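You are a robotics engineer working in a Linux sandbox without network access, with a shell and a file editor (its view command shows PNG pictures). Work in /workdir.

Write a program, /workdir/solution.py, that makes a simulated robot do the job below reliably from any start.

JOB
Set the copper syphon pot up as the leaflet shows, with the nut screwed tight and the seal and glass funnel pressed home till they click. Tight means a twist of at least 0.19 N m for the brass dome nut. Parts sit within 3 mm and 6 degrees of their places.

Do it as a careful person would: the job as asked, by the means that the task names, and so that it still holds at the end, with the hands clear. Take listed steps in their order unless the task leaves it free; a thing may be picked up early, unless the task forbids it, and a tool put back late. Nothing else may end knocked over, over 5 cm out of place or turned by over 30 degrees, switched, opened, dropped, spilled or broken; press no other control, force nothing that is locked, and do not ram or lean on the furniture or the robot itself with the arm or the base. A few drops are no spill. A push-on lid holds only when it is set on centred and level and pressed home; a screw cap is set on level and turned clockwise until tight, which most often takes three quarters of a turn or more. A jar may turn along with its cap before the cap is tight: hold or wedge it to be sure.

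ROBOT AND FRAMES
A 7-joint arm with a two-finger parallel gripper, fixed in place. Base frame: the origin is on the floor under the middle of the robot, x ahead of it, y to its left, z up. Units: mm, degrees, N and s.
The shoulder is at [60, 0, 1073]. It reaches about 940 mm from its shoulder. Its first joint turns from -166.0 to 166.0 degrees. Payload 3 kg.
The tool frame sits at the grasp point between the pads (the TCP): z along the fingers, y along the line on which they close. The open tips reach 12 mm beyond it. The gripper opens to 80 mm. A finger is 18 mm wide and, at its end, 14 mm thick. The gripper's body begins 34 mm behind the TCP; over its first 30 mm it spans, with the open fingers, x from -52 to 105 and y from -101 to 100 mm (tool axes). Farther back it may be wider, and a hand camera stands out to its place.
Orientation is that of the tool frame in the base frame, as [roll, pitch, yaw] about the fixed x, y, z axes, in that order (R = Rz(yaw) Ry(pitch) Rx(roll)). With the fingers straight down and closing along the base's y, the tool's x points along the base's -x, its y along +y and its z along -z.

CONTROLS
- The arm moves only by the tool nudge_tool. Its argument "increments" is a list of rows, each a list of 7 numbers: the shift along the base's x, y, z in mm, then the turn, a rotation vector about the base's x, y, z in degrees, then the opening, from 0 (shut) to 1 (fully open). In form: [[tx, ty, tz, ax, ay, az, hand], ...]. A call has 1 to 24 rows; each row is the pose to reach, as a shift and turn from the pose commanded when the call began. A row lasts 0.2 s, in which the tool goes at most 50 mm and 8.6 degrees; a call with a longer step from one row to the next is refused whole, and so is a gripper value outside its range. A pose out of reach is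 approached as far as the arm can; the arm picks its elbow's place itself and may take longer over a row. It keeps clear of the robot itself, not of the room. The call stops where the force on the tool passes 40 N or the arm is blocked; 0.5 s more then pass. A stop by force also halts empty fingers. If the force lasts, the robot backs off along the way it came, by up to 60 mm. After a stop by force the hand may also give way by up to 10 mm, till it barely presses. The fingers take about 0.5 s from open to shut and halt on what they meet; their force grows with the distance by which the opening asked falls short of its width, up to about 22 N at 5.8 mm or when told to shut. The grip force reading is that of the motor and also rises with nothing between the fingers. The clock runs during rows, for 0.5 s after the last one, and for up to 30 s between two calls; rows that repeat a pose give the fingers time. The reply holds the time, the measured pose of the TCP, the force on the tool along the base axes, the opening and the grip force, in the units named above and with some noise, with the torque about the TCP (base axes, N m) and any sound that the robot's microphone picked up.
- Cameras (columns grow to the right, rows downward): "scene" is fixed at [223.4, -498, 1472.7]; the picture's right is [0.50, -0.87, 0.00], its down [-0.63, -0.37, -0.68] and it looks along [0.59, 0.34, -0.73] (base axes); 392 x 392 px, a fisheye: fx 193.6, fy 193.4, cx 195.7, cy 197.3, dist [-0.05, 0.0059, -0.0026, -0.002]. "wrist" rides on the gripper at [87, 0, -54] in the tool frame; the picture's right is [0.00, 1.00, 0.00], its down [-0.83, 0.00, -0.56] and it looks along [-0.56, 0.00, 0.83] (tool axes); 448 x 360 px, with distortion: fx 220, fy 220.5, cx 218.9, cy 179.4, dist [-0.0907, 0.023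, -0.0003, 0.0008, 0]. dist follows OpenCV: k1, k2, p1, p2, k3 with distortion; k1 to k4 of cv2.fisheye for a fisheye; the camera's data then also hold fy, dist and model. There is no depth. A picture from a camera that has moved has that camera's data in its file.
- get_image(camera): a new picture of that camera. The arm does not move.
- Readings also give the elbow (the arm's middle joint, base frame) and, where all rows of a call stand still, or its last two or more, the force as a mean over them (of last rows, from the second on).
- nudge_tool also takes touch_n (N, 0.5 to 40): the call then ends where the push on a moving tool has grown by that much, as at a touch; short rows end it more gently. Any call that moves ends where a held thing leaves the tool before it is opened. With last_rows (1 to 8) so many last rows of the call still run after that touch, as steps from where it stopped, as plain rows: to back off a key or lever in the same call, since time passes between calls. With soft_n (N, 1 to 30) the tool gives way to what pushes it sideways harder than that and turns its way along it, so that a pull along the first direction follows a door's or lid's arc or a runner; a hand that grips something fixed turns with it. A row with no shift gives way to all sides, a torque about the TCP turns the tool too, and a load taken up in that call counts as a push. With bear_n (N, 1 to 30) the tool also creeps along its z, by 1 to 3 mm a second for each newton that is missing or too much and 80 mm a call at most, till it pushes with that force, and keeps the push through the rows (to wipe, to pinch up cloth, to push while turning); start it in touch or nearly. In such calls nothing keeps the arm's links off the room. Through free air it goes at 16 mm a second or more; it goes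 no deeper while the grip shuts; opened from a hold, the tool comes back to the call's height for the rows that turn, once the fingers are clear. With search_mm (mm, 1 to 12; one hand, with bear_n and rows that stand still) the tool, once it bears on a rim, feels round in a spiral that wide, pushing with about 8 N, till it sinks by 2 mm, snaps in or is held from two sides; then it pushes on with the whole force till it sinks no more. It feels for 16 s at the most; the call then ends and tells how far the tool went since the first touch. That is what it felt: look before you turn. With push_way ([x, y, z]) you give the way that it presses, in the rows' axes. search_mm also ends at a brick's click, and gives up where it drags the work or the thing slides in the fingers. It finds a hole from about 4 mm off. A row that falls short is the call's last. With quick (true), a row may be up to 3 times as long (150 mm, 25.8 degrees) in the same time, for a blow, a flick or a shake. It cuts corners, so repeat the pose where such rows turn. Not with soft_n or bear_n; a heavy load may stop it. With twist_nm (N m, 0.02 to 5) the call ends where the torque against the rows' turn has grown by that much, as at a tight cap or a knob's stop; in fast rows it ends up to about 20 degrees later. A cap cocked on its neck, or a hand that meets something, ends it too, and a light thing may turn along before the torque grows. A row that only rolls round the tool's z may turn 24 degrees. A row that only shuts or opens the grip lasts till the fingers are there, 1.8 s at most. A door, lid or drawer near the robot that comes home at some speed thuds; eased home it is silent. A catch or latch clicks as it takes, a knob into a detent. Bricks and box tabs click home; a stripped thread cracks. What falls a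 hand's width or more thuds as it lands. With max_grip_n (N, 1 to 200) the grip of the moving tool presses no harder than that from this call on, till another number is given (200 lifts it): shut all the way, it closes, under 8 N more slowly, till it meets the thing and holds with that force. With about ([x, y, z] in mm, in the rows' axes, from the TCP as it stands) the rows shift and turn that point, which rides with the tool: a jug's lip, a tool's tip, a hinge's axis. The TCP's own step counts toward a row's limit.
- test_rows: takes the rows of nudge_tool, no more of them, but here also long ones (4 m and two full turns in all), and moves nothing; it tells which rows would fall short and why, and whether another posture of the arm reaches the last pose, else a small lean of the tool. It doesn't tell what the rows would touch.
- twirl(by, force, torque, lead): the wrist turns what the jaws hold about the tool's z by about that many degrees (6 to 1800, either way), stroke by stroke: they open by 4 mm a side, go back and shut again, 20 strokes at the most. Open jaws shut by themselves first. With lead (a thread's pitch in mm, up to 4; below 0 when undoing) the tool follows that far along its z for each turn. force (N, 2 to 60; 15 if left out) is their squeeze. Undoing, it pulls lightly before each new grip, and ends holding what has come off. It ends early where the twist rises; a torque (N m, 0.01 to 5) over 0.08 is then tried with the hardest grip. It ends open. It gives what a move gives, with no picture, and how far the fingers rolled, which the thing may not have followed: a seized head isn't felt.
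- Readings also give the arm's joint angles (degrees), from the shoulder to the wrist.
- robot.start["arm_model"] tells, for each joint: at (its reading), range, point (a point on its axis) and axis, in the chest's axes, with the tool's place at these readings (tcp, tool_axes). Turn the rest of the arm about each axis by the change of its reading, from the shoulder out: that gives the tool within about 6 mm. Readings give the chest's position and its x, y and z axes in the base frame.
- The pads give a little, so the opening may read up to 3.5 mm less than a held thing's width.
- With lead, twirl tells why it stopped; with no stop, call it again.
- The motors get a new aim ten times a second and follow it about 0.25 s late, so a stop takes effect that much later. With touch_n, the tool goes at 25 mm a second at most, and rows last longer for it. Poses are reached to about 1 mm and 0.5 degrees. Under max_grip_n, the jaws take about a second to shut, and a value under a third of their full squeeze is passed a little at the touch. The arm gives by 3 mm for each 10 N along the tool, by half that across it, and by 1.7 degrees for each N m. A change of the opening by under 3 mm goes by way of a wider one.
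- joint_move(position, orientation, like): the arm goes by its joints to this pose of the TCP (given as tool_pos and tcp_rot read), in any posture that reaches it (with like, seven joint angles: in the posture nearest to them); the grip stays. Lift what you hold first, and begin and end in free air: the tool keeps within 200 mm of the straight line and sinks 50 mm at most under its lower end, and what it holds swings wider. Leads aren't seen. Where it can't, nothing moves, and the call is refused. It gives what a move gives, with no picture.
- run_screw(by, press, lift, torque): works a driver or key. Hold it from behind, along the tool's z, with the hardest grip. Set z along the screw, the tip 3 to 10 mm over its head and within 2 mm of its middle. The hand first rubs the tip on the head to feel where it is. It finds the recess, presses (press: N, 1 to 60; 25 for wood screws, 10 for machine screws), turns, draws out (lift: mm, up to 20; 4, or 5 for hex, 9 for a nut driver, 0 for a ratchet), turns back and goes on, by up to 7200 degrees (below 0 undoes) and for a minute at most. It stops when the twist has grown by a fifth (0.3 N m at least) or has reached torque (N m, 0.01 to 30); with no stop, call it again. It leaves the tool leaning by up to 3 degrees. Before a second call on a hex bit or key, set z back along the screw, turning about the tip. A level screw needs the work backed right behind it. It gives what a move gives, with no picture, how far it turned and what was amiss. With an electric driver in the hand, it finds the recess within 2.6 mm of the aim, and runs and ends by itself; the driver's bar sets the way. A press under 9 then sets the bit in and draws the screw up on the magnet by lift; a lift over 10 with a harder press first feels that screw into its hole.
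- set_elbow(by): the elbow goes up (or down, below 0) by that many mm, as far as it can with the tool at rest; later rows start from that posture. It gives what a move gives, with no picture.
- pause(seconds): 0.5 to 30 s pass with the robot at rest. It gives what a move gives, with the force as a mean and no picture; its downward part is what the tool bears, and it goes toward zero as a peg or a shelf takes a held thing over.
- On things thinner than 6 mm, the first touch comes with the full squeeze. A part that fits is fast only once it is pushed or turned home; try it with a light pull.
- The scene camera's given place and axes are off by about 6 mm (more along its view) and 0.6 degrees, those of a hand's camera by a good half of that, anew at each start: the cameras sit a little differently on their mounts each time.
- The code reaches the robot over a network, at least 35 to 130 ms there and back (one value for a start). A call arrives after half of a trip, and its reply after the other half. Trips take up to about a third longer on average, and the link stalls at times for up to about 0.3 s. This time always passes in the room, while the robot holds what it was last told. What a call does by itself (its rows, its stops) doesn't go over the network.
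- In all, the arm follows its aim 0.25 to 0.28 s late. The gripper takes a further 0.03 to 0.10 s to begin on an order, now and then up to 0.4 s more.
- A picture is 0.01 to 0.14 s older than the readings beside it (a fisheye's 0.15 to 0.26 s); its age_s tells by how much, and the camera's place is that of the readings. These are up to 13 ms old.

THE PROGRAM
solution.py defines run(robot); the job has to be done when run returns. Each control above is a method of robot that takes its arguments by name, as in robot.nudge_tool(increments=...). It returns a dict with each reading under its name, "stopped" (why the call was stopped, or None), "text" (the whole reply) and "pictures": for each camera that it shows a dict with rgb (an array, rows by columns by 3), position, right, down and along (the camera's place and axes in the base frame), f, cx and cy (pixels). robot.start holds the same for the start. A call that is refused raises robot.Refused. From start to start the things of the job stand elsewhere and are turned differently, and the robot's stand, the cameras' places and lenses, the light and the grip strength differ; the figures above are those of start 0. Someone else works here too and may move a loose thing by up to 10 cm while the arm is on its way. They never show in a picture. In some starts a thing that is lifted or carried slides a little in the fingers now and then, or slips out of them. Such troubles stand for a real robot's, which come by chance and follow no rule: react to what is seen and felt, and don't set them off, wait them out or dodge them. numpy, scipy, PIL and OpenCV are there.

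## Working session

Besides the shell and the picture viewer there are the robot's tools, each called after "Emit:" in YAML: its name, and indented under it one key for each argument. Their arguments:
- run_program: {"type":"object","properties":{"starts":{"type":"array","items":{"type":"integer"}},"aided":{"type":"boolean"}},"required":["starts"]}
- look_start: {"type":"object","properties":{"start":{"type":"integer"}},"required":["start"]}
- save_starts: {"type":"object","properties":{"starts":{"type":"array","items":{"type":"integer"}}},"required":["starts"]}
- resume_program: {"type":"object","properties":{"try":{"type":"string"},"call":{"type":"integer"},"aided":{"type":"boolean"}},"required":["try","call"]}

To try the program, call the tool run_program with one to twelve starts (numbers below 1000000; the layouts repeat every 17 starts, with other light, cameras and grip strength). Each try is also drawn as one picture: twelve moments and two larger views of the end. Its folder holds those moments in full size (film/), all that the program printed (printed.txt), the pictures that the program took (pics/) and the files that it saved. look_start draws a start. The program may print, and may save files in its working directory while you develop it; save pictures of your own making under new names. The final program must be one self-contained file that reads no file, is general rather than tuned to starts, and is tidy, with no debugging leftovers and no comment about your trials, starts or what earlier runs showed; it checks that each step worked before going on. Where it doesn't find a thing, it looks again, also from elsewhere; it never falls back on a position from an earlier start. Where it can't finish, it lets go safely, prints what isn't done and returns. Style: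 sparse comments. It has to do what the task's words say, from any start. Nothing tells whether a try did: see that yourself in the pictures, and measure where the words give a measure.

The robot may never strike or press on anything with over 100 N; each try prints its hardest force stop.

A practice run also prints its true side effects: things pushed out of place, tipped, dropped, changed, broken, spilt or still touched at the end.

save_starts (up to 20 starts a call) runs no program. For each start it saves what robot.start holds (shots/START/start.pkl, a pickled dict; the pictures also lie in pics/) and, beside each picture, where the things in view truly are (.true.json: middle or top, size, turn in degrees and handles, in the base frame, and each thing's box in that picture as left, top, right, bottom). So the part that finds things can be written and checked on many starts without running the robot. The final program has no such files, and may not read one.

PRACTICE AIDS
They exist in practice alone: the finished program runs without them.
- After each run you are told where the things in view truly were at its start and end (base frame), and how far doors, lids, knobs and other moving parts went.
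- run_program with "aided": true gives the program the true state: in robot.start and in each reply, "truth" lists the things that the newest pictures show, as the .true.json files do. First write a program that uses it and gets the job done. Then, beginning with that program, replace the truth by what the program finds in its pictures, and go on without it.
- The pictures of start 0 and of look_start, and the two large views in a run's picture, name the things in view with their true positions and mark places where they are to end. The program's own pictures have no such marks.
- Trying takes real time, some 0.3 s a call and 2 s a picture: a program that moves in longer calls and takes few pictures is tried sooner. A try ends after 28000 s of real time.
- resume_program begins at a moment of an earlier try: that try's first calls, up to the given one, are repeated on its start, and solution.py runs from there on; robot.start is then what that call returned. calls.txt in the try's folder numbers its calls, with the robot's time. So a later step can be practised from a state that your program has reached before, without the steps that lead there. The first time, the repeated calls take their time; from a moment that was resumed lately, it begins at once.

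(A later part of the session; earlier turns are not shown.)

```bash
cd /workdir && cat src/60_* src/65_*
```

```text
# ---------------------------------------------------------------- keeping clear

BACKDROP = Shape(Prism([[(135, 0), (520, 0), (520, 290), (290, 290)]], -30, 450, axes=(1, 2, 0)),
                 Prism([[(290, 0), (520, 0), (520, 290), (290, 290)]], -400, -30, axes=(1, 2, 0)))


class Bench:
    """What stands on the table, and how much room it leaves the arm."""

    def __init__(self, chain):
        self.chain, self.places, self.table = chain, {}, TABLE_HEIGHT

    def things(self, *skip):
        return [(SHAPES[name], place) for name, place in self.places.items() if name not in skip]

    def vacant(self, name, spots):
        """Which spots have the table, the stand or the board right under them, and leave room for this thing."""
        free, borne = np.ones(len(spots), bool), spots[:, 2] < self.table + 1
        if "stand" in self.places and name != "stand":
            free = BACKDROP.distance(apply(inv(self.places["stand"]), spots + 5 * UP)) > 0
        for shape, place in self.things(name):
            local = apply(inv(place), spots)
            if shape.round:
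                free &= (norm(local[:, :2]) > shape.hi[0] + 5) | (local[:, 2] < -15)
            else:
                free &= shape.distance(local + 5 * UP) > 3
                borne |= (shape.distance(local - 2 * UP) < 0) & (shape.distance(local + 2 * UP) > 1)
        return free & borne

    def gap(self, points, skip=(), girth=None):
        girth = np.zeros(len(points)) if girth is None else girth
        gap = min(60.0, (points[:, 2] - girth).min() - self.table)
        lo, hi = points.min(0), points.max(0)
        behind = [(BACKDROP, self.places["stand"])] if "stand" in self.places else []
        for shape, place in self.things(*skip) + behind:
            middle, reach = apply(place, shape.middle), gap + girth.max()
            if norm(middle - np.clip(middle, lo, hi)) - shape.radius < reach:
                local = apply(inv(place), points)
                near = ((local > shape.lo - reach) & (local < shape.hi + reach)).all(1)
                if near.any():
                    gap = min(gap, (shape.distance(local[near]) - girth[near]).min())
        return gap

    def room(self, T, width, name):
        """Clearance of the hand as it works on a part; its fingertips may come close to what is below."""
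        fingers = apply(T, finger_points(width))
        if self.gap(fingers, [name]) < 0.3:
            return -1.0
        return min(self.gap(apply(T, HAND_SKIN), [name]), 2 * self.gap(fingers + 10 * UP, [name]))

    def trace(self, stops, q):
        """The arm's clearances along a path and the posture at its end; no posture if the joints can't follow."""
        gaps = []
        for T in [stops[0]] + [T for A, B in zip(stops, stops[1:]) for T in stride(A, B, 20, 6)]:
            q = self.chain.solve(T, q)
            if q is None or (gaps and self.chain.slack(q) < 2):
                return np.array([-99.0]), None
            gaps.append(self.gap(self.chain.links(q), girth=Chain.GIRTH))
        return np.array(gaps), q

    def detours(self, A, B):
        def via(T, rise, inward):
            top = max(A[2, 3], B[2, 3]) + rise
            return shifted(T, np.r_[-inward * unit(T[:2, 3] - self.chain.shoulder[:2]), top - T[2, 3]])

        ways = [[A, B]]
        for rise, inward in itertools.product((0, 50, 110, 180, 260, 340), (0, 60, 130, 220)):
            a, b = via(A, rise, inward), via(B, rise, inward)
            ways += [[A, a, B], [A, b, B], [A, a, b, B]]
            if inward:
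                ways += [[A, via(A, rise, 0), b, B], [A, a, via(B, rise, 0), B]]
        ways = [way for way in ways if all(self.chain.stretch(T) < 714 for T in way)]
        return sorted(ways, key=lambda way: sum(apart(*leg)[0] + 30 for leg in zip(way, way[1:])))

    def route(self, A, q, stops, load):
        """A clear way from A to the first stop, in a posture that can go on through the other stops."""
        ends = [(T[:3, 3], 0.9 * self.gap(apply(T, load)) - 1) for T in (A, stops[0])]
        gaps = {}

        def clear(T, margin):
            key = T.round(3).tobytes()
            if key not in gaps:
                gaps[key] = self.gap(apply(T, load))
            return gaps[key] >= min(margin, *(gap + 0.1 * norm(T[:3, 3] - p) for p, gap in ends))

        ways, tries = self.detours(A, stops[0]), 0
        for margin, way in itertools.product((28, 14, 6), ways):
            if all(clear(T, margin) for leg in zip(way, way[1:]) for T in stride(*leg, 18, 6)[::-1]):
                room, there = self.trace(way, q)
                if there is not None and room.min() > min(15, room[0] - 2) and self.trace(stops, there)[0].min() > 12:
                    return way[1:]
                tries += 1
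                if tries > 9:
                    break
        return None

    def perches(self, T, q, load):
        """Poses high over the table: with the hand turned as at T, then with the whole arm raised from posture q."""
        out, drop = T[:2, 3] - self.chain.shoulder[:2], -(load @ T[2, :3]).min()
        for height, radius in itertools.product((400, 330, 260, 470), (min(norm(out), 620), 540, 690, 460)):
            yield pose((*(self.chain.shoulder[:2] + unit(out) * radius), self.table + height + drop), T[:3, :3])
        for rise in (22, 30, 15, 38):
            yield self.chain.forward(q - rise * np.eye(7)[1])[0]

    def postures(self, stops):
        """The postures in which the arm can work through these stops."""
        for q in self.chain.postures(stops[0]):
            gaps, end = self.trace(stops, q)
            if gaps.min() > 20 and min(self.chain.slack(q), self.chain.slack(end)) > 8:
                yield q

    def can_swing(self, q, goal, load):
        return all(self.gap(apply(self.chain.forward(leg)[0], load)) > 45 and self.gap(self.chain.links(leg), girth=Chain.GIRTH) > 35
                   for leg in np.linspace(q, goal, int(abs(goal - q).max() / 6) + 2))

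    def change_posture(self, A, q, stops, load):
        """A way up from A, and a posture to swing into there that leads down to the stops."""
        ways = filter(None, (self.route(A, q, [T], load) for T in self.perches(A, q, load)))
        ups = [(way, self.trace([A, *way], q)[1]) for way in itertools.islice(ways, 4)]
        for goal in self.postures(stops):
            for T in self.perches(stops[0], goal, load):
                high = self.trace([stops[0], T], goal)[1]
                if high is not None and self.chain.slack(high) > min(12, self.chain.slack(goal) - 2):
                    way = next((way for way, up in ups if self.can_swing(up, high, load)), None)
                    if way and self.route(T, high, stops, load):
                        return way, high
        raise Trouble("no clear way")

    def best(self, options):
        """Of (merit, stops) pairs, the best that the arm can reach."""
        for merit, stops in sorted(options, key=lambda option: -option[0])[:30]:
            if merit > -99 and next(self.postures(stops), None) is not None:
                return merit, stops
        return -99.0, None


# ---------------------------------------------------------------- finding things

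BEARINGS = (45, 0, 90, -45, 135, -90)
# Hand places from the stand, in axes that point away from the robot, with the hand's yaw and lean.
VANTAGES = [((-131, 160, 350), -45, -10), ((-25, 171, 370), -85, 0), ((-128, -118, 350), 45, 10),
            ((-36, 42, 370), 140, -15), ((-56, 20, 370), 190, 0)]
LOOKOUTS = [((-130, 0, 0), 0, 0), ((-60, 90, 0), -60, 0), ((-60, -90, 0), 60, 0), ((-40, 0, 40), 170, -10)]
SURE, CERTAIN = 0.33, 0.42  # shares of matching edges


class Scout:
    """Moves the hand about and keeps the map of the table up to date."""

    def __init__(self, robot):
        self.robot, self.arm = robot, Arm(robot)
        self.bench = Bench(self.arm.chain)
        self.places = self.bench.places
        self.held = self.hold = None
        self.homes = []

    def load(self):
        points = [HAND_SKIN, finger_points(max(self.arm.opening, self.arm.width))]
        return np.vstack(points + ([apply(self.hold, SHAPES[self.held].skin)] if self.held else []))

    def travel(self, *stops):
        """Brings the hand to the first stop, in a posture that can go on through the others."""
        arm, bench, load = self.arm, self.bench, self.load()
        for _ in range(3):
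            way = bench.route(arm.tool, arm.joints, stops, load)
            if way:
                return arm.go(*way, step=35 if self.held else 45)
            way, posture = bench.change_posture(arm.tool, arm.joints, stops, load)
            arm.go(*way)
            arm.swing(posture)
        raise Trouble("no clear way")

    def fit(self, name, T, views, shift, turns=(0, 0, 0), R=np.eye(3), **options):
        """The pose near T that suits the pictures best, and how well it does (0 to 1)."""
        shape, others = SHAPES[name], self.bench.things(name)
        if self.held not in (None, name):
            others.append((SHAPES[self.held], views[0].tool @ self.hold))
        turns = (*turns[:2], 0 if shape.round and abs(T[2, 2]) > 0.95 else turns[2])
        return refine(shape, T, views, freedom(shift, turns, R), others, **options)

    def fit_level(self, name, T, views, spread, spin, **options):
        """Fits a thing whose height is known. One level look tells too little about how far off it is."""
        sight = unit(apply(T, SHAPES[name].middle) - views[0].eye)
        depth = spread if len(views) > 1 or sight[2] < -0.45 else 0.1
        axes = turn(z=heading(sight))
        offsets = (0, -2.5, 2.5) if name == "funnel" and depth > 0.1 else (0,)  # Its thin rim has near false matches.
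        fits = [self.fit(name, shifted(T, d * axes[:, 0]), views, (depth, spread, 0), (0, 0, spin), axes, **options) for d in offsets]
        return max(fits, key=lambda fit: fit[1] - 0.01 * norm((fit[0] - T)[:3, 3]))

    def rank(self, name, starts, views, spread):
        """Guesses at where a thing is, fitted to the pictures: (share, pose), the best first."""
        shape, fits = SHAPES[name], []
        for T in starts:
            first = np.clip(0.8 * spread * views[0].focal[0] / norm(T[:3, 3] - views[0].eye), 4, 12)
            T, share = self.fit_level(name, T, views, spread, 6, reaches=(first, first / 2, 2.5, 2, 1.5))
            if name in TINTS and len(starts) > 1:
                share *= np.exp(-(max(0, norm(tint(shape, T, views) - TINTS[name]) - 0.18) / 0.2) ** 2)
            fits.append((share, T))
        return sorted(fits, key=lambda fit: -fit[0])

    def settle_on(self, name, starts, views, spread):
        return next((T for share, T in self.rank(name, starts, views, spread) if share > SURE), None)

    def sightings(self, name, views, around, reach, count, fallen=False):
        """Searches the pictures for a thing upright on the table or, if it may have fallen, lying anyhow."""
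        shape, starts = SHAPES[name], []
        step, vacant = np.clip(shape.radius / 7, min(3.5, reach / 10), 10), lambda spots: self.bench.vacant(name, spots)
        for level, slant in itertools.product((0, PLINTH, BOARD_TOP), RESTS[name]) if fallen else [(0, 0)]:
            def search(views, around, reach, step, yaws, count):
                centre = np.array([*around[:2], self.bench.table + level])
                return scan(shape, views, centre, reach, step, [shape.lying(slant, yaw) for yaw in yaws], vacant, count)

            if shape.round:
                starts += search(views, around, reach, step, range(0, 360, 20) if slant % 180 else [0], count)
                continue
            for T in search(views[:3], around, reach, step, range(0, 360, 9), count + 2):
                starts += search(views, apply(T, shape.middle), 2 * step, step / 2.5, heading(T[:3, 0]) + np.arange(-9, 10, 3), 1)
        return self.rank(name, starts, views, step if shape.round else step / 2.5)

    def spot(self, name, views, around, reach):
        for share, T in self.sightings(name, views, around, reach, 6):
            if share > SURE:
                self.places[name] = T
                return True
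        return False

    def check(self, name, views, guesses=()):
        """Measures a thing anew where the map has it; tells whether it is still there."""
        place = self.settle_on(name, [self.places[name], *guesses], views, 3)
        if place is not None:
            self.places[name] = place
        return place is not None

    def tour(self, vantages, move):
        stand, views = self.places["stand"][:3, 3], []
        for offset, yaw, lean in vantages:
            move(pose(stand + turn(z=heading(stand)) @ offset, aim(heading(stand) + yaw, lean)))
            views.append(self.arm.look())
        return views

    def survey(self):
        arm, places = self.arm, self.places
        arm.go(raised(arm.tool, max(0, TABLE_HEIGHT + 400 - arm.tool[2, 3])))
        for bearing in BEARINGS:
            arm.go(pose(turn(z=bearing) @ [565, 0, TABLE_HEIGHT + 450], aim(bearing)))
            views = [arm.look()]
            if self.spot("stand", views, turn(z=bearing) @ [700, 0, 0], 330):
                break
        else:
            raise Trouble("the stand is not found")
        views += self.tour(VANTAGES, arm.go)
        arm.mount = calibrate(views, arm.mount)
        places["stand"] = self.fit("stand", places["stand"], views, (8, 8, 10), (0, 0, 6), reaches=(6, 4, 3, 2, 1.5, 1.5))[0]
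        if abs(places["stand"][2, 3] - TABLE_HEIGHT) > 2.5:
            self.bench.table = places["stand"][2, 3]
        places["stand"][2, 3] = self.bench.table
        for extra in (None, (40, 0, -30), (-70, 0, 30)):
            if extra:
                views = self.tour([(np.add(offset, extra) + 30 * UP, yaw + 20, lean) for offset, yaw, lean in VANTAGES], arm.go)
            self.take_stock(views)
            if len(places) == len(SHAPES):
                self.homes = [places[name][:3, 3] for name in ON_TABLE]
                return
        raise Trouble("not found: " + ", ".join(name for name in SHAPES if name not in places))

    def take_stock(self, views):
        places, middle = self.places, self.places["stand"][:3, 3]
        if "board" not in places:
            self.spot("board", views, middle, 360)
        for name, offset in ON_BOARD.items():
            if name not in places and "board" in places:
                guess = places["board"] @ pose(offset)
                place = self.settle_on(name, [guess], views, 3)
                places[name] = guess if place is None else place
        for name in ON_TABLE:
            if name not in places:
                self.spot(name, views, middle, 380)

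    def refresh(self, views, but):
        """Notes which of the other loose things in these pictures have been moved."""
        for name in ["board", *ON_TABLE]:
            before = self.places.get(name)
            if name == but or before is None or before[2, 3] > self.bench.table + 5:
                continue
            in_sight = sum(view.sees(apply(before, SHAPES[name].skin)).mean() for view in views) > 1.6
            if in_sight and not self.check(name, views) and self.spot(name, views, before[:3, 3], 110) and name == "board":
                for part, offset in ON_BOARD.items():
                    if part in self.places and apart(self.places[part], before @ pose(offset))[0] < 8:
                        self.places[part] = self.places["board"] @ pose(offset)

    def peer(self, name, middle, views):
        """A close look at a part, from a side that these views lack."""
        options, load = [], self.load()
        for yaw, lean, back in itertools.product(range(0, 360, 20), (0, 20), (45, 85, 135, 200)):
            T = backed(pose(middle, aim(yaw, lean)), back + SHAPES[name].radius)
            ends = np.array([middle, (T @ self.arm.mount)[:3, 3]])
            if self.bench.gap(apply(T, load)) > 15 and self.arm.chain.stretch(T) < 700:
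                hidden = any(shape.hides(apply(inv(place), ends[:1]), apply(inv(place), ends[1]), 4)[0]
                             for shape, place in self.bench.things(name))
                novelty = min([100, *(abs(wrap(yaw - facing(view.tool))) for view in views)])
                options.append((novelty + 150 * (not hidden) - 0.4 * back - 0.1 * abs(wrap(yaw - heading(middle))), [T]))
        stops = self.bench.best(options)[1]
        if stops is None:
            raise Trouble("it cannot be seen from near")
        self.travel(*stops)
        return self.arm.look()

    def judge(self, name, views, middle):
        """How a part lies near this point; it may lean on something."""
        fits = self.sightings(name, views, middle, 22, 2, fallen=True)
        for _, T in fits[:3]:
            T, share = self.fit(name, T, views, (3, 3, 4), (10, 10, 10), reaches=(8, 6, 4, 3, 2, 1.5))
            fits.append((share / 1.1 - 0.02, T))
        return sorted(fits, key=lambda fit: -fit[0])

    def inspect(self, name, T):
        """Looks closely where a part seems to be; tells whether it is there, and notes how it lies."""
        before, self.places[name] = self.places[name], T
        self.arm.opening = 80
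        middle, views = apply(T, SHAPES[name].middle), []
        while len(views) < 3:
            views.append(self.peer(name, middle, views))
            fits = self.judge(name, views, middle) if len(views) > 1 else []
            if fits and not any(other > 0.85 * fits[0][0] and T[:3, 2] @ fits[0][1][:3, 2] < 0.8 for other, T in fits):
                break
        found = bool(fits) and fits[0][0] > CERTAIN
        self.places[name] = fits[0][1] if found else before
        return found

    def seek(self, name, around=None, guesses=()):
        """Finds a thing that has left its place: at one of the guesses, else round about a point."""
        around, views, tried = self.places[name][:3, 3] if around is None else around, [], []
        height = max(self.bench.table + 330, around[2] + SHAPES[name].hi[2] + 130 if guesses else 0)
        for offset, yaw, lean in LOOKOUTS:
            try:
                self.travel(pose(turn(z=heading(around)) @ offset + (*around[:2], height), aim(heading(around) + yaw, lean)))
            except Trouble:
                continue
            views.append(self.arm.look())
            if len(views) < 2:
                continue
            self.refresh(views, name)
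            place = self.settle_on(name, [*guesses] + [self.places[name]] * (name not in RESTS), views, 3)
            if place is not None:
                self.places[name] = place
                return views
            if name not in RESTS:
                if self.spot(name, views, around, 80 * len(views)):
                    return views
                continue
            for share, T in self.sightings(name, views, around, 80 * len(views), 4, fallen=True)[:6]:
                middle = apply(T, SHAPES[name].middle)
                if share > 0.8 * SURE and all(norm(middle - other) > 18 for other in tried):
                    tried.append(middle)
                    if self.inspect(name, T):
                        return views
        raise Trouble("it is not found")
```

```bash
cd /workdir && cat src/70_* src/80_*
```

```text
# ---------------------------------------------------------------- the steps

class Grip:
    """A way to hold a part: where, how wide it is there, the hand's lean and, unless it is round, the hand's yaws."""

    def __init__(self, point, width, lean, back=0.0, yaws=None, play=0):
        self.point, self.width, self.lean, self.back, self.yaws, self.play = point, width, lean, back, yaws, play
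        self.level = lean <= -55
        self.wide = min(80, width + (10 if self.level else 18))


def grips(height, width, *leans, **options):
    return [Grip((0, 0, height), width, lean, **options) for lean in leans]


class Step:
    """One panel of the leaflet: a part is drawn `lift` upward and lowered by `rise` onto a point of another part."""

    def __init__(self, name, onto, seat, lift, rise, entry, ways, droop=np.eye(4)):
        self.name, self.onto, self.seat, self.grips = name, onto, seat, ways
        self.lift, self.rise, self.entry, self.droop = lift, rise, entry, droop


FORK_DROOP = moved(np.eye(4), (0, 0, 0, 0, 16, 0), np.array([12.8, 0, 0]))  # till the nut holds it level
STEPS = [
    Step("burner", "stand", (*HEARTH, 13), 40, 25, 6, grips(24, 56, 15, 22)),
    Step("wick holder", "burner", (0, 0, 24), 22, 30, 13, grips(29, 22, -60, -65, -55, back=4)),
    Step("snuffer", "wick holder", (0, 0, 24), 40, 30, 15, grips(17, 20, 10, 20)),
    Step("windscreen", "burner", (0, 0, 24), 40, 68, 8, grips(46, 56.8, 15, 22)),
    Step("fork arm", "stand", (*POST, 190), 45, 38, 19,
         [Grip((20.2, 0, 12.8), 68.3, 0, yaws=(90, -90)), Grip((30, 0, 12.8), 18, 0, yaws=(0, 180))], FORK_DROOP),
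    Step("nut", "stand", (*POST, 199), 45, 30, 10, grips(15, 25.6, 0)),
    Step("globe", "fork arm", (76, 0, -91), 60, 12.5, 7, grips(116, 56, 15, 22, 30)),
    Step("seal", "globe", (0, 0, 101), 40, 30, 10, grips(24, 42, 0)),
    Step("funnel", "seal", (0, 0, -78), 115, 118, 98, grips(200, 72, 22, 30)),
    Step("filter", "funnel", (0, 0, 105), 45, 125, 10, grips(96.5, 13, 12)),
    Step("lid", "funnel", (0, 0, 203), 40, 25, 5, grips(29, 16, 12, 20)),
    Step("stirrer", "stand", (*TUBE, 18), 40, 60, 42, grips(120, 4, 40, 50, 60, back=8, yaws=(0, 180), play=45)),
]
ASKEW = 25  # A part that leans more is stood up before it is used.
SIDEWAYS = {"globe": 90, "stirrer": 60}


class Planner(Scout):
    """Chooses how to take hold of a part and how to bring it home."""

    def rate(self, step, grip, stops, width, spent=0):
        strain = max(self.arm.chain.stretch(T) for T in stops)
        if strain > 712:
            return -99.0
        room = 18
        for T in (*stops[1:], stops[0], blend(stops[0], stops[1], 0.6)):
            room = min(room, self.bench.room(T, width, step.name)) if room > 0 else room
        spent += abs(wrap(facing(stops[1]) - heading(stops[1][:2, 3]) - 180 * grip.level))
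        return room - 0.02 * spent - 0.15 * max(0, strain - 690) if room > 0.5 else -99.0

    def pick_stops(self, step, grip, yaw):
        place = self.places[step.name]
        askew = turn(*unit(np.cross(UP, place[:3, 2])) * tilt(place) * (tilt(place) < ASKEW))
        grasp = backed(pose(apply(place, grip.point), askew @ aim(yaw, grip.lean)), grip.back)
        lifted = raised(grasp, step.lift)
        return [backed(grasp, 80), grasp, lifted, backed(lifted, 70)] if grip.level else [backed(grasp, 55), grasp, lifted]

    def plan_pick(self, step, grip):
        place = self.places[step.name]
        outward = heading(place[:2, 3] - self.arm.chain.shoulder[:2])
        if grip.yaws:
            choices = [(heading(place[:3, 0 if tilt(place) < ASKEW else 2]) + yaw + off, 5 * abs(off))
                       for yaw in grip.yaws for off in range(-grip.play, grip.play + 1, 5)]
        else:
            choices = [(outward + off, 0) for off in (range(132, 229, 3) if grip.level else range(-108, 200, 6))]
        options = [(self.pick_stops(step, grip, yaw), spent) for yaw, spent in choices]
        return self.bench.best([(self.rate(step, grip, stops, grip.wide, spent), stops) for stops, spent in options])

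    def seat(self, step):
        return self.places[step.onto] @ pose(step.seat)

    def place_stops(self, step, hold, spin):
        home = self.seat(step) @ pose(R=turn(z=spin)) @ inv(hold)
        stops = [raised(home, step.rise), home, backed(home, 55)]
        if step.name in SIDEWAYS:
            stops.insert(0, shifted(stops[0], SIDEWAYS[step.name] * self.places["stand"][:3, 0]))
        return stops

    def plan_place(self, step, grip, hold):
        spins = {"fork arm": [0], "stirrer": [0, 180]}.get(step.name, range(0, 360, 12))
        options = [self.place_stops(step, hold, spin) for spin in spins]
        return self.bench.best([(self.rate(step, grip, stops, grip.width + 6), stops) for stops in options])

    def expected_hold(self, step, grip, grasp):
        place = self.places[step.name]
        if grip.play:
            place = pose(place[:3, 3], turn(z=facing(grasp)))
        return inv(grasp) @ place

    def plan(self, step):
        """The grip that leaves most room both where the part stands and where it goes."""
        best, place = (-50, None, None), self.places[step.name]
        if tilt(place) >= ASKEW:
            for grip in self.righting_grips(step):
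                merit, stops = self.plan_pick(step, grip)
                if stops and self.plan_set_down(step, grip, place, inv(stops[1]) @ place)[1]:
                    return merit, grip, stops
            return best
        for grip in step.grips:
            merit, stops = self.plan_pick(step, grip)
            if merit > best[0]:
                merit = min(merit, self.plan_place(step, grip, self.expected_hold(step, grip, stops[1]))[0])
                best = max(best, (merit, grip, stops), key=lambda option: option[0])
            if best[0] > 7:
                break
        return best

    def most_upright(self, name, place, hold):
        """How a fallen part is best laid down on the level z = 0: the hand's pose, the part's slant, and what that settles to."""
        shape, now = SHAPES[name], min(RESTS[name], key=lambda rest: abs(rest - tilt(place)))
        hand = pose(R=turn(z=90 - heading(hold[1, :3]))) @ inv(hold)
        for slant in sorted(range(-180, 181, 4), key=abs) if abs(hold[1, 2]) < 0.3 else ():
            rest = next(rest for rest, most in RESTS[name].items() if abs(slant) <= most)
            T = shape.lying(slant, 0) @ hand
            if rest <= min(now, abs(slant) + 2) and headroom(T) > -2:
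                return raised(T, max(0, -headroom(T))), abs(slant), rest
        foot = (*apply(place, shape.middle)[:2], apply(place, shape.skin)[:, 2].min())
        return shifted(place, -np.array(foot)) @ inv(hold), now, now

    def righting_grips(self, step):
        """Grips on a fallen part, first those with which it can be set down most upright, last those that only move it."""
        place, shape, found = self.places[step.name], SHAPES[step.name], []
        r, z = shape.solids[0].outline.a.T
        low, high = z[r > r.max() - 0.3].min(), z[r > r.max() - 0.3].max()
        waist, floor = np.arange(low, high + 0.1, 0.5)[:, None] * UP, apply(place, shape.skin)[:, 2].min()
        head_down = tilt(place) > 172
        for side, lean in itertools.product((0,) if head_down else (0, 180), range(-54, 41, 4)):
            options = []
            for height, back in itertools.product(np.arange(low - 10, high + 10, 2), range(0, 11, 2)):
                grip = Grip((0, 0, height), 2 * r.max(), lean, back, None if head_down else (side,))
                grasp = self.pick_stops(step, grip, heading(place[:3, 2]) + side)[1]
                hold = inv(grasp) @ place
                on_pad = (abs(apply(hold, waist)[:, [0, 2]] - (0, 3)) < 7.5).all(1).sum() / min(len(waist), 24)
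                if on_pad > 0.4 and headroom(grasp) > floor and shape.distance(apply(inv(hold), PALM_SKIN)).min() > 3:
                    _, slant, rest = self.most_upright(step.name, place, hold)
                    options.append((rest + 0.4 * max(slant - rest, 6) - 10 * min(on_pad, 1) + 0.02 * abs(lean), grip))
            found += sorted(options, key=lambda option: option[0])[:1]
        by_the_ends = [Grip(shape.middle, shape.hi[2], lean, 4, (90, -90)) for lean in (0, 20) if abs(tilt(place) - 90) < 10]
        return [grip for _, grip in sorted(found, key=lambda option: option[0])] + by_the_ends

    def plan_set_down(self, step, grip, place, hold):
        """A free place on the table, between those where parts have stood."""
        home, _, rest = self.most_upright(step.name, place, hold)
        options, skin = [], apply(home @ hold, SHAPES[step.name].skin)
        spots = [(a + b) / 2 for a, b in itertools.combinations_with_replacement(self.homes, 2)]
        spots.sort(key=lambda spot: -sum(self.bench.gap(spot + points, [step.name]) for points in (skin + 14 * UP, 60 * UP[None])))
        for spot, spin in itertools.product(spots[:10], range(0, 360, 20)):
            T = pose(spot, turn(z=spin))
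            if self.bench.gap(apply(raised(T, 14), skin), [step.name]) > 12:
                stops = [raised(T @ home, 45), T @ home, backed(T @ home, 55)]
                away = abs(wrap(heading((T @ home @ hold)[:3, 2]) - heading(-spot)))  # The next grip comes from its top.
                options.append((self.rate(step, grip, stops, grip.width + 8, 3 * away * (rest > 0)), stops))
        return self.bench.best(options)


# ---------------------------------------------------------------- the job

TIGHT, PITCH = 0.19, 1.25  # the nut: N m, and mm a turn
PRESSED = ("seal", "funnel")
PEGGED = ("filter", "stirrer")  # Drawn askew, they would lift the board.
GENTLY = (2, 0.7)  # N and mm a row: a hard touch on the funnel would lever it out of its seal


class Job(Planner):
    def __init__(self, robot):
        super().__init__(robot)
        self.done, self.way_out = [], []
        self.grip = self.origin = self.lost_at = None

    def pick(self, step):
        arm, name = self.arm, step.name
        for _ in range(5):
            _, self.grip, stops = self.plan(step)
            if stops is None:
                raise Trouble("there is no room to take hold")
            arm.opening, before = self.grip.wide, self.places[name]
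            self.travel(*stops)
            if not self.check(name, [arm.look()]):
                self.seek(name)
            elif apart(before, self.places[name])[0] < 4:
                break
        else:
            raise Trouble("it does not stay in its place")
        grip = self.grip
        ready, grasp, *away = self.pick_stops(step, grip, facing(stops[1]))
        arm.settle(ready)
        self.way_out = [ready]
        if arm.feel(backed(grasp, 3), 4, 5):
            raise Trouble("the open hand met something")
        arm.settle(grasp)
        if grip.play:  # The first squeeze turns a flat part square to the pads.
            arm.grip(0)
            arm.grip(grip.wide)
        arm.grip(0)
        if abs(arm.width - grip.width + 0.7) > 3:
            raise Trouble("the fingers did not close on it")
        self.hold = self.expected_hold(step, grip, arm.tool)
        self.hold[1, 3] = self.expected_hold(step, grip, grasp)[1, 3]
        self.held, self.origin, arm.holding = name, self.places.pop(name), True
        view = arm.look()
        self.hold = inv(view.tool) @ self.fit_level(name, view.tool @ self.hold, [view], 0.7, 1)[0]
        if name in PEGGED and arm.feel(raised(grasp, 20), 2, 3):
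            arm.go(grasp)
            self.set_free(self.origin)
            self.way_out = [ready]
            raise Trouble("it jams in the board")
        self.way_out = []
        arm.go(*away, step=12)

    def set_down(self, step):
        arm = self.arm
        stops = self.plan_set_down(step, self.grip, self.origin, self.hold)[1]
        if stops is None:
            raise Trouble("there is no room to stand it up")
        self.travel(*stops)
        arm.settle(raised(stops[1], 18), 1)
        self.way_out = stops[:1]
        arm.feel(raised(stops[1], -1), 2.5)
        self.let_go(arm.tool @ self.hold)
        if not self.inspect(step.name, self.places[step.name]):
            self.seek(step.name)

    def fetch(self, step):
        """Gets the part into the hand, and stands it up first if it has fallen over."""
        for _ in range(5):
            if not self.held:
                self.pick(step)
            if tilt(self.origin) < ASKEW:
                return
            self.set_down(step)
        raise Trouble("it will not stand up")

    def measure_hold(self, view):
        """Follows a part that has slid or swung between the pads."""
        T = view.tool @ self.hold
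        options = dict(R=turn(z=facing(view.tool)), pivot=apply(inv(self.hold), (0, 0, self.grip.back)))
        share = self.fit(self.held, T, [view], (0.1, 0.1, 0.1), (0.1, 0.1, 0.1), reaches=(1.5, 1.5), **options)[1]
        for shift, turns in (((0.05, 0.15, 3), (0, 0, 0)), ((0.3, 0.3, 3), (0.7, 4, 1))):
            fits = [self.fit(self.held, raised(T, -slide), [view], shift, turns, reaches=(6, 4, 3, 2, 1.5), **options)
                    for slide in (0, 4, 8)]
            best, best_share = max(fits, key=lambda option: option[1])
            if best_share > max(1.13 * share + 0.02, 0.25):
                self.hold, share = inv(view.tool) @ best, best_share

    def carry_along(self, before):
        """The stand is loose on the table, and what is built on it goes along."""
        for name in self.done:
            self.places[name] = self.places["stand"] @ inv(before) @ self.places[name]

    def follow(self, name, view):
        """Measures a part of the pot anew, and tells how well it shows."""
        before = self.places[name]
        after, share = self.fit_level(name, before, [view], 1, 0.7, reaches=(5, 3, 2, 1.5))
        if share > SURE:
            self.places[name] = after
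            if name == "stand":
                self.carry_along(before)
        return share

    def line_up(self, step, spin):
        view = self.arm.look()
        self.measure_hold(view)
        if max(self.follow(name, view) for name in dict.fromkeys(("stand", step.onto))) < 0.2:
            raise Trouble("the stand is not where it was")
        return self.place_stops(step, self.hold, spin)[:-1]

    def shortfall(self, step):
        """How far the held part is above its seat."""
        return (self.arm.tool @ self.hold)[2, 3] - self.seat(step)[2, 3]

    def place(self, step):
        arm = self.arm
        stops = self.plan_place(step, self.grip, self.hold)[1]
        if stops is None:
            raise Trouble("there is no room to set it in")
        spin = heading((inv(self.seat(step)) @ stops[-2] @ self.hold)[:3, 0])
        self.travel(*stops)
        *above, home = self.line_up(step, spin)
        self.way_out = above[::-1]
        mouth = min(step.rise, step.entry + 7)
        if len(above) > 1 or step.rise - mouth > 15:
            arm.settle(above[0], 0.8)
            if arm.feel(above[-1], 4, 5) or arm.feel(raised(home, mouth), 3, 5):
                raise Trouble("it met something on the way in")
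            home = self.line_up(step, spin)[-1]
        arm.settle(raised(home, mouth))
        arm.feel(raised(home, -8), *(GENTLY if step.onto == "funnel" else (3, 2)))
        {"nut": self.screw, "seal": self.press, "funnel": self.press}.get(step.name, self.rest)(step)
        self.release(step)

    def reach_depth(self, step, depth):
        arm = self.arm
        if self.shortfall(step) > depth - 1:
            self.measure_hold(arm.look())
        if step.onto == "funnel":
            above = raised(arm.tool, 3)
            for shift in ((-1.5, 0, 0), (1.5, 0, 0), (0, 1.5, 0), (0, -1.5, 0), (-3, 0, 0), (3, 0, 0)):
                if self.shortfall(step) > depth:
                    arm.go(raised(arm.tool, 3), step=2)
                    arm.settle(shifted(above, turn(z=facing(above)) @ shift))
                    arm.feel(raised(arm.tool, -self.shortfall(step) - 5), *GENTLY)
        else:
            if self.shortfall(step) > depth - 0.7:
                arm.bear(3)
            if self.shortfall(step) > depth:
                arm.bear(6, search_mm=3)
        if self.shortfall(step) > depth:
            raise Trouble("it does not go in")

    def rest(self, step):
        self.reach_depth(step, 2)
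        if step.onto == "funnel":
            self.click_home()
        if step.name == "globe":  # It has some play in the fork, and belongs over the flame.
            miss = (self.places["burner"] - self.arm.tool @ self.hold)[:3, 3] * [1, 1, 0]
            self.arm.nudge([shifted(self.arm.tool, miss * min(0.5, 1.2 / norm(miss)))] * 2)

    def press(self, step):
        self.reach_depth(step, 9)
        self.click_home(step.name)

    def click_home(self, *more):
        """Presses till the seal and the funnel have clicked, giving way to what holds the part askew."""
        arm, wanted = self.arm, len({*PRESSED} & {*self.done, *more})
        for force in (5, 5, 5, 7, 7, 7, 10, 10, 13):
            if arm.clicks >= wanted:
                return
            arm.bear(force)
            if arm.clicks < wanted:
                twist = np.array(arm.reply["moment"]) * [1, 1, 0]
                foot = (arm.tool @ self.hold)[:3, 3] + UP * {"seal": 11, "funnel": 98}.get(self.held, 0)
                move = np.r_[np.clip(arm.force[:2] / 3, -0.5, 0.5), 0, np.clip(8 * twist, -0.8, 0.8)]
                arm.nudge([raised(moved(arm.tool, move, foot), force / 4)] * 2)
        if arm.clicks < wanted:
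            raise Trouble("it does not click home")

    def screw(self, step):
        arm = self.arm
        self.reach_depth(step, 8.7)
        arm.bear(5)
        arm.roll(-np.clip(arm.chain.range[6, 1] - 20 - arm.joints[6], 0, 120), 8, bear_n=6)
        arm.ease()
        self.set_free(pose((*arm.tool[:2, 3], self.seat(step)[2, 3])))
        self.tighten()

    def tighten(self):
        arm, seated, twist = self.arm, apply(self.places["nut"], self.grip.point), 0
        for _ in range(4):
            arm.call("twirl", by=1000, force=20, torque=0.22, lead=PITCH)
            arm.opening = self.grip.wide
            if arm.stopped:
                break
            arm.settle(pose((*seated[:2], max(arm.tool[2, 3], seated[2] + 2)), arm.tool[:3, :3]))
        for _ in range(4):
            for _ in range(3):  # The jaws open in mid-turn: a hand that stops shut springs back and loosens the nut.
                self.clasp(seated)
                arm.roll(-100, 5, opening=self.grip.wide)
            self.clasp(seated)
            for _ in range(10):
                arm.roll(-3, 2)
                twist = max(twist, arm.reply["moment"][2])
                if twist > TIGHT + 0.02:
                    return
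        if twist < 0.7 * TIGHT:
            raise Trouble("it does not get tight")
        if twist < TIGHT:
            print(f"nut: the pads slip on it at {twist:.2f} N m, so no more could be measured")

    def clasp(self, seated):
        arm = self.arm
        if arm.opening < self.grip.wide:
            arm.grip(self.grip.wide)
        start = pose(seated, aim(facing(arm.tool) + arm.joints[6] + 30))
        arm.go(start)
        arm.settle(start, 0.7)
        arm.grip(0)
        if abs(arm.width - self.grip.width) > 3.5:
            raise Trouble("it is not on the post")

    def set_free(self, place):
        self.places[self.held], self.held, self.way_out, self.arm.holding = place, None, [], False

    def let_go(self, place):
        arm = self.arm
        arm.ease()
        if self.held:
            self.set_free(place)
        arm.grip(min(80, self.grip.width + 8))
        arm.go(backed(arm.tool, 55), step=15)

    def sits(self, step, views):
        resting = self.seat(step) @ step.droop
        place = self.settle_on(step.name, [resting], views, 1.5)
        good = place is not None and apart(place, resting)[0] < 3 and apart(place, resting)[1] < 6
        self.places[step.name] = place @ inv(step.droop) if good else self.seat(step)
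        return good

    def release(self, step):
        self.let_go(self.seat(step))
        view = self.arm.look()
        self.follow("stand", view)
        if step.name == "nut":
            level = self.places["stand"] @ pose((*POST, 190))
            self.places["fork arm"] = self.fit("fork arm", level, [view], (0.3, 0.3, 0), (0, 0, 2), pivot=np.zeros(3))[0]
        if not self.sits(step, [view]) and step.name not in ("nut", *PRESSED):
            self.lost_at = self.seat(step)
            raise Trouble("it does not sit in its place")

    def put_back(self, step):
        arm, home = self.arm, self.origin @ inv(self.hold)
        lifted = raised(home, step.lift)
        self.travel(*[backed(lifted, 70)] * self.grip.level, lifted, home, backed(home, 55))
        arm.go(lifted, step=12)
        arm.settle(lifted)
        arm.feel(raised(home, -8), 3)
        self.let_go(self.origin)

    def back_out(self):
        arm, way = self.arm, self.way_out
        if self.held and not arm.holding:
            self.lost_at = arm.tool @ self.hold
            self.set_free(self.origin)
        if self.grip and not self.held:
            arm.grip(max(arm.opening, self.grip.wide))
        self.way_out = []
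        if way:
            arm.go(*way, step=12)

    def regroup(self, step, afresh):
        """Gets clear and looks again; tells whether the part turns out to be in its place."""
        name = step.name
        self.back_out()
        if self.held and afresh:
            self.put_back(step)
        if self.held:
            before = self.places["stand"]
            self.seek("stand")
            self.carry_along(before)
            return False
        seat, last = self.seat(step), self.places[name] if self.lost_at is None else self.lost_at
        if norm((last - seat)[:2, 3]) < 30:
            views = self.seek(name, seat[:3, 3], [seat @ step.droop, raised(seat, 7)])
        else:
            views = self.seek(name, last[:3, 3])
        self.lost_at = None
        if apart(self.places[name], seat)[0] > 12:
            return False
        if name == "nut":
            self.places[name] = seat
            *stops, _ = self.pick_stops(step, self.grip, heading(seat[:2, 3]))
            self.travel(*stops)
            self.arm.go(raised(stops[1], 5), step=12)
            self.tighten()
            self.release(step)
            return True
        if name in PRESSED:
            return self.arm.clicks > PRESSED.index(name)
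        return self.places[name][2, 3] < seat[2, 3] + 5 and self.sits(step, views)

    def do(self, step):
        for attempt in range(6):
            try:
                if not (attempt and self.regroup(step, afresh=attempt == 3)):
                    self.fetch(step)
                    self.place(step)
                self.done.append(step.name)
                return
            except (Trouble, Slipped) as trouble:
                print(f"{step.name}: {trouble}")
        raise Failure(f"the {step.name} would not go in its place")

    def withdraw(self):
        """Leaves nothing in the hand, and the hand clear of the work."""
        arm = self.arm
        self.back_out()
        if self.held:
            self.put_back(STEPS[len(self.done)])
        for T in self.bench.perches(arm.tool, arm.joints, self.load()):
            way = self.bench.route(arm.tool, arm.joints, [T], self.load())
            if way:
                return arm.go(*way)


def run(robot):
    job = Job(robot)
    try:
        job.survey()
        for step in STEPS:
            job.do(step)
        print("The syphon pot is set up.")
    except Failure as failure:
        print(f"Stopped: {failure}. Not done: {', '.join(step.name for step in STEPS[len(job.done):])}.")
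    for _ in range(3):
        try:
            return job.withdraw()
        except Failure as failure:
            print(f"Withdrawing: {failure}")
```

```bash
cd /workdir && cat dev/log.py dev/drop.py dev/load.py dev/sum.py; ls runs/035_start46
```

```text
# ---- dev logging
import pickle, os, time, traceback
SHOTS, CALLS, TRUTH, LABEL, LOG, FRESH = [], [], {}, [''], [], []
KEY = {'holder': 'wick holder', 'arm': 'fork arm'}
def short(n): n = n.split()[-1]; return KEY.get(n, n)
def L(*a): LOG.append(f'[{len(CALLS)}] ' + ' '.join(str(np.round(x, 1).tolist()) if isinstance(x, np.ndarray) else f'{x:.2f}' if isinstance(x, float) else str(x) for x in a))
class Spy:
    def __init__(s, robot):
        s._r = robot; s.start = robot.start; s.Refused = robot.Refused; s.last = robot.start; s._truth(robot.start)
    def _truth(s, r):
        if r.get('truth') is not None: FRESH[:] = [short(t['name']) for t in r['truth']]
        for t in r.get('truth') or []: TRUTH[short(t['name'])] = t
    def __getattr__(s, n):
        f = getattr(s._r, n)
        def g(**kw):
            r = f(**kw); s._truth(r)
            if n == 'get_image':
                SHOTS.append(dict(name=LABEL[0], pic=r['pictures'][kw['camera']], p=np.array(s.last['tool_pos']), R=Rotation.from_euler('xyz', s.last['tcp_rot'], degrees=True).as_matrix(), width=s.last['width'], truth=dict(TRUTH), fresh=[t['name'] for t in r.get('truth') or []], call=len(CALLS),
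                                  mount=JOB[0].arm.mount, places=dict(JOB[0].places), held=JOB[0].held, hold=JOB[0].hold))
                L('  shot', len(SHOTS) - 1)
            elif 'tool_pos' in r: s.last = r
            CALLS.append((n, LABEL[0], kw, {k: v for k, v in r.items() if k not in ('pictures', 'truth')}))
            opts = {k: v for k, v in kw.items() if k not in ('increments', 'push_way', 'camera', 'seconds')}
            if r.get('stopped') or r.get('heard') or 'bear_n' in kw or n in ('twirl', 'joint_move'):
                L('  ', n, opts if n != 'joint_move' else '', r['tool_pos'], 'F', r.get('mean force', r['wrist_force']), 'w', r['width'], (r.get('stopped') or '')[:70], r.get('heard') or '', r.get('fingers rolled', ''))
            return r
        return g
JOB = []
def err(name, T):
    if name not in FRESH or T is None: return 'no truth'
    t = TRUTH[name]; d = apply(T, SHAPES[name].middle) - t['centre']
    return f"err {d.round(1).tolist()} tilt {tilt(T):.1f}/{t['tilt']}" + ('' if SHAPES[name].round else f" yaw {heading(T[:3, 0]):.1f}/{t['yaw']}")
def hook(cls, name, after=None, before=None):
    f = getattr(cls, name)
    def g(s, *a, **k):
        if before: before(s, *a, **k)
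        r = f(s, *a, **k)
        if after: after(s, r, *a, **k)
        return r
    setattr(cls, name, g)
QS = []
LAST = ['']
_print = print
def print(*a): LAST[0] = str(a[0]); _print(*a)
def qs(): r = ' '.join(f'{q:.2f}' for q in QS[-8:]); QS.clear(); return 'q ' + r
def lab(x):
    def f(s, step, *a, **k): LABEL[0] = step.name + ' ' + x; L('==', LABEL[0], LAST[0] if x == 'REGROUP' else '', 't', s.arm.reply['time_s'])
    return f
hook(Scout, 'fit', lambda s, r, *a, **k: QS.append(r[1]))
hook(Scout, 'settle_on', lambda s, r, name, *a: L('see', name, err(name, r) if r is not None else 'NONE', qs()))
hook(Scout, 'seek', before=lambda s, n, *g: L('SEEK', n))
def fits(n, r): return '; '.join(f"{q:.2f} t{tilt(T):.0f} h{heading(T[:3, 2]):.0f} " + str((apply(T, SHAPES[n].middle) - TRUTH[n]['centre'] if n in TRUTH else T[:3, 3]).round().astype(int).tolist()).replace(' ', '') for q, T in r[:5])
hook(Scout, 'sightings', lambda s, r, n, v, a, reach, *x, **k: reach > 30 and (L('sight', n, TRUTH.get(n, {}).get('tilt'), fits(n, r)), qs()))
hook(Scout, 'judge', lambda s, r, n, *a: (L('judge', n, TRUTH.get(n, {}).get('tilt'), fits(n, r)), qs()))
hook(Job, 'set_down', before=lab('set_down'))
hook(Scout, 'survey', lambda s, r: L('table', s.bench.table, err('stand', s.places['stand'])))
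hook(Job, 'pick', lambda s, r, st: L('picked', s.arm.width, 'lean', s.grip.lean, 'yaw', facing(s.arm.tool), qs()), lab('pick'))
hook(Job, 'place', before=lab('place'))
hook(Job, 'regroup', before=lab('REGROUP'))
hook(Job, 'measure_hold', lambda s, r, v: L('hold', err(s.held, v.tool @ s.hold), s.hold[:3, 3], qs()))
hook(Job, 'follow', lambda s, r, n, v: L('follow', n, err(n, s.places[n]), qs()))
hook(Arm, 'roll', lambda s, r, d, *a, **k: L('roll', float(d), 'moment', s.reply['moment'][2], 'grip', s.reply['grip_force'], 'q7', s.joints[6], s.tool[:3, 3]))
hook(Job, 'reach_depth', lambda s, r, st, d: L('depth after', s.shortfall(st)), lambda s, st, d: L('depth', s.shortfall(st), 'off', ((s.arm.tool @ s.hold) - s.seat(st))[:2, 3]))
hook(Job, 'release', lambda s, r, st: L('placed', err(st.name, s.places[st.name]), 'off seat', (s.places[st.name] - s.seat(st))[:3, 3], qs(), *([err('fork arm', s.places['fork arm']), 'nutyaw', TRUTH.get('nut', {}).get('yaw')] if st.name == 'nut' else [])), lambda s, st: L('release', s.shortfall(st)))
hook(Job, 'tighten', before=lambda s: L('nut yaw before', TRUTH.get('nut', {}).get('yaw')))
hook(Job, '__init__', lambda s, r, robot: JOB.append(s))
_run = run
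def run(robot):
    t = time.time()
    try: _run(Spy(robot))
    except Exception: L(traceback.format_exc()); print(traceback.format_exc()[-600:])
    finally:
        L('real', time.time() - t, 'cpu', time.process_time())
        open('log.txt', 'w').write('\n'.join(LOG) + '\n')
        for x in SHOTS: x['pic'] = dict(x['pic'], rgb=cv2.imencode('.webp', np.asarray(x['pic']['rgb']), [cv2.IMWRITE_WEBP_QUALITY, 101])[1])
        pickle.dump(SHOTS, open('shots.pkl', 'wb')); pickle.dump(CALLS, open('calls.pkl', 'wb'))

# ---- harness: drop each loose part and recover it
def _run(robot):
    job = Job(robot); arm = job.arm
    job.survey()
    rng = np.random.default_rng(int(abs(job.places['nut'][0, 3]) * 1000) % 9999)
    names = list(rng.permutation(['snuffer', 'nut', 'seal', 'windscreen', 'burner', 'lid', 'fork arm', 'snuffer', 'nut']))[:DROPS]
    def state(n): t = TRUTH.get(n, {}); return f"{t.get('centre')} tilt {t.get('tilt')}"
    for n in names:
        step = next(s for s in STEPS if s.name == n)
        try:
            job.fetch(step)
            here = arm.tool; stand = job.places['stand'][:3, 3]
            share, height, lean = rng.choice([0, 0, 0.3, 0.55]), rng.choice([10, 40, 80]), rng.choice([0, -25, -45])
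            T = pose(here[:3, 3] + share * (stand - here[:3, 3]) * [1, 1, 0] + UP * height, aim(facing(here), job.grip.lean + lean))
            for _ in range(8):
                if job.bench.gap(apply(T, job.load())) < 15: T = raised(T, 20)
            try: job.travel(T)
            except Trouble: pass
            LABEL[0] = n + ' DROP'
            arm.holding = False; arm.grip(80)
            job.regroup(step, False)
            msg = f'{n}: dropped ({share}, {height}, {lean}) -> {state(n)}; found tilt {tilt(job.places[n]):.0f} {err(n, job.places[n])}'
            L('##', msg); _print(msg)
            job.fetch(step)
            job.measure_hold(arm.look())
            msg = f"   held {err(n, arm.tool @ job.hold)}"; L('##', msg); _print(msg)
            job.origin = shifted(SHAPES[n].lying(0, heading(job.origin[:3, 0])), (*job.homes[ON_TABLE.index(n)][:2], 750)) if n != 'fork arm' else pose(job.homes[ON_TABLE.index(n)], FORK0[0])
            if job.bench.gap(apply(raised(job.origin, 12), SHAPES[n].skin)) < 10: job.origin = (lambda st: st[1] @ job.hold)(job.plan_set_down(step, job.grip, job.origin, job.hold)[1])
            job.put_back(step)
        except Failure as f:
            msg = f'{n}: FAILED {f} {state(n)}'; L('##', msg); _print(msg)
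            try: job.withdraw() if not job.held else (job.back_out(), job.held and job.put_back(step))
            except Failure: return
DROPS = 5
FORK0 = []
hook(Scout, 'survey', lambda s, r: FORK0.append(s.places['fork arm'][:3, :3].copy()))
import glob, pickle, sys, time
for _f in sorted(glob.glob('/workdir/src/[1-8]*.py')): exec(compile(open(_f).read(),_f,'exec'))
MOUNT = pose((86.8, 0, -54.1), np.array([[0, 1, 0], [-0.82681, 0, -0.56248], [-0.56248, 0, 0.82681]]).T)
def given(p): return pose(p['position'],Rotation.from_matrix(np.array([p['right'],p['down'],p['along']]).T).as_matrix())
def views_of(S,mount=MOUNT):
    """old shots (no pause): tool from the camera's place, with the constant bias taken out"""
    G=[given(x['pic'])@inv(MOUNT) for x in S]; d=np.median([x['p']-g[:3,3] for x,g in zip(S,G)],0); w=np.median([rotvec(x['R']@g[:3,:3].T) for x,g in zip(S,G)],0)
    V=[View(x['pic'],pose(g[:3,3]+d,turn(*w)@g[:3,:3]),x.get('width') or 80,mount) for x,g in zip(S,G)]
    for v,x in zip(V,S): v.name,v.truth,v.fresh=x.get('name'),x.get('truth'),x.get('fresh')
    return V
def run_views(run,mount=MOUNT): return views_of(pickle.load(open(glob.glob(f'/workdir/runs/{run}*/shots.pkl')[0],'rb')),mount)
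def overlay(view,shape,T,others=(),size=420,label=''):
    P,n=view.outline(shape,T,others); k=view.sees(P); uv=view.project(P)
    if k.sum()<3: k[:]=True
    if len(uv)==0: uv=view.project(apply(T,shape.skin)); k=np.ones(len(uv),bool)
    lo,hi=uv[k].min(0),uv[k].max(0); c=(lo+hi)/2; h=max((hi-lo).max()/2+8,20); sc=size/(2*h)
    M=np.array([[-sc,0,size/2+sc*c[0]],[0,-sc,size/2+sc*c[1]]])
    im=cv2.warpAffine(view.rgb,M,(size,size),flags=cv2.INTER_CUBIC)
    for p,ok in zip(uv@M[:,:2].T+M[:,2],k): cv2.circle(im,tuple((np.clip(p,-999,9999)*16).round().astype(int).tolist()),16,(0,255,255) if ok else (255,0,255),-1,cv2.LINE_AA,4)
    cv2.putText(im,label,(3,14),0,.45,(0,0,0),3);cv2.putText(im,label,(3,14),0,.45,(255,255,0),1)
    return im
def sheet(ims,cols=4,f='/workdir/tmp/s.png'):
    ims=list(ims)
    while len(ims)%cols: ims.append(np.zeros_like(ims[0]))
    cv2.imwrite(f,np.vstack([np.hstack(ims[i:i+cols]) for i in range(0,len(ims),cols)])[...,::-1])
KEY={'holder':'wick holder','arm':'fork arm'}
def true_pose(t):
    n=t['name'].split()[-1]; n=KEY.get(n,n)
    if n not in SHAPES: return n,None
    R=turn(z=t['yaw']); return n,pose(np.array(t['centre'])-R@SHAPES[n].middle,R)
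def true_poses(ts):
    d={n:T for n,T in map(true_pose,ts) if T is not None}
    for t in ts:
        n,T=true_pose(t)
        if T is not None and t['tilt']<1: d[n][2,3]=t['foot_top_z'][0]
    return d
def survey(s, mount=None):
    f=sorted(glob.glob(f'/workdir/runs/02[01]_start{s}/shots.pkl'))[0]; S=pickle.load(open(f,'rb'))
    if mount is None: mount=pickle.load(open('/workdir/tmp/cal.pkl','rb'))[s]
    return views_of(S,mount),S[-1]['truth']
def six(C): return np.r_[C[:3,3],rotvec(C[:3,:3])]
np.set_printoptions(suppress=True,linewidth=170,precision=2)
def shots(run):
    S=pickle.load(open(glob.glob(f'/workdir/runs/{run}/shots.pkl')[0],'rb'))
    for x in S:
        x['tool']=pose(x['p'],x['R'])
        if np.ndim(x['pic']['rgb'])<3: x['pic']['rgb']=cv2.imdecode(x['pic']['rgb'],1)
    return S
def view_of(x,mount=None): return View(x['pic'],x['tool'],x['width'],x['mount'] if mount is None else mount)
def truth_of(x,n):
    t=x['truth'].get(n)
    if t is None or t['name'] not in x['fresh']: return None
    T=pose(np.array(t['centre'])-turn(z=t['yaw'])@SHAPES[n].middle,turn(z=t['yaw']))
    if n=='stand': T[2,3]=750
    return T
"""notable lines of the logs of a run"""
import sys,glob,re,os,numpy as np
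for f in sorted(sum((glob.glob(f'/workdir/runs/{r}*/log.txt') for r in sys.argv[1:]),[]),key=lambda f:(f[14:17],int(f.split('start')[1].split('/')[0]))):
    out=[]; cur=''; last=None; shot=''; nut=[]; y0=None; grip=''; srch=[]
    for l in open(f):
        l=l.rstrip().replace('nudge_tool','').replace(', ',' ')
        if ' shot ' in l: shot=l.split()[-1]; continue
        if ' == ' in l: cur=l.split('== ')[1].split(' t ')[0].strip()
        note=any(k in l for k in ('REGROUP','NONE','Traceback','Error','left the tool','pop','crack','thud','passed','blocked'))
        if 'search_mm' in l: srch.append(cur[:3])
        m=re.search(r'err \[([^]]*)\]',l)
        if m and np.hypot(*map(float,m[1].split()[:2]))>float(os.environ.get('E',3)) and 'stirrer' not in l+cur and cur: note=True
        if ' hold ' in l:
            h=np.array(list(map(float,re.findall(r'\[([^]]*)\]',l)[-1].split())))
            if last is not None and last[0]==cur and np.linalg.norm(h-last[1])>4: note=True; l+=f' SLID {np.linalg.norm(h-last[1]):.1f}'
            last=cur,h
        if ' roll -3.00 ' in l: w=l.split(); nut.append(w[4].replace('0.','.')); grip=w[6]
        if 'nut yaw before' in l and 'None' not in l: y0=float(l.split()[-1])
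        if 'nutyaw' in l and y0 is not None: nut.append(f'd{(float(l.split()[-1])-y0+180)%360-180:.0f}')
        if note: out.append(f'  {cur[:12]} s{shot} '+re.sub(' +',' ',l)[:150])
    print(f.split('/')[3],l.split('] ')[-1][:9],'grip',grip,'nut',*nut,'search',*srch,'|',open(f.replace('log.txt','printed.txt')).read().strip().split('\n')[-1][:70])
    if out: print('\n'.join(out[:int(os.environ.get("N",14))]))
calls.pkl
calls.txt
film
film.png
log.txt
pics
printed.txt
shots.pkl
solution.py
```

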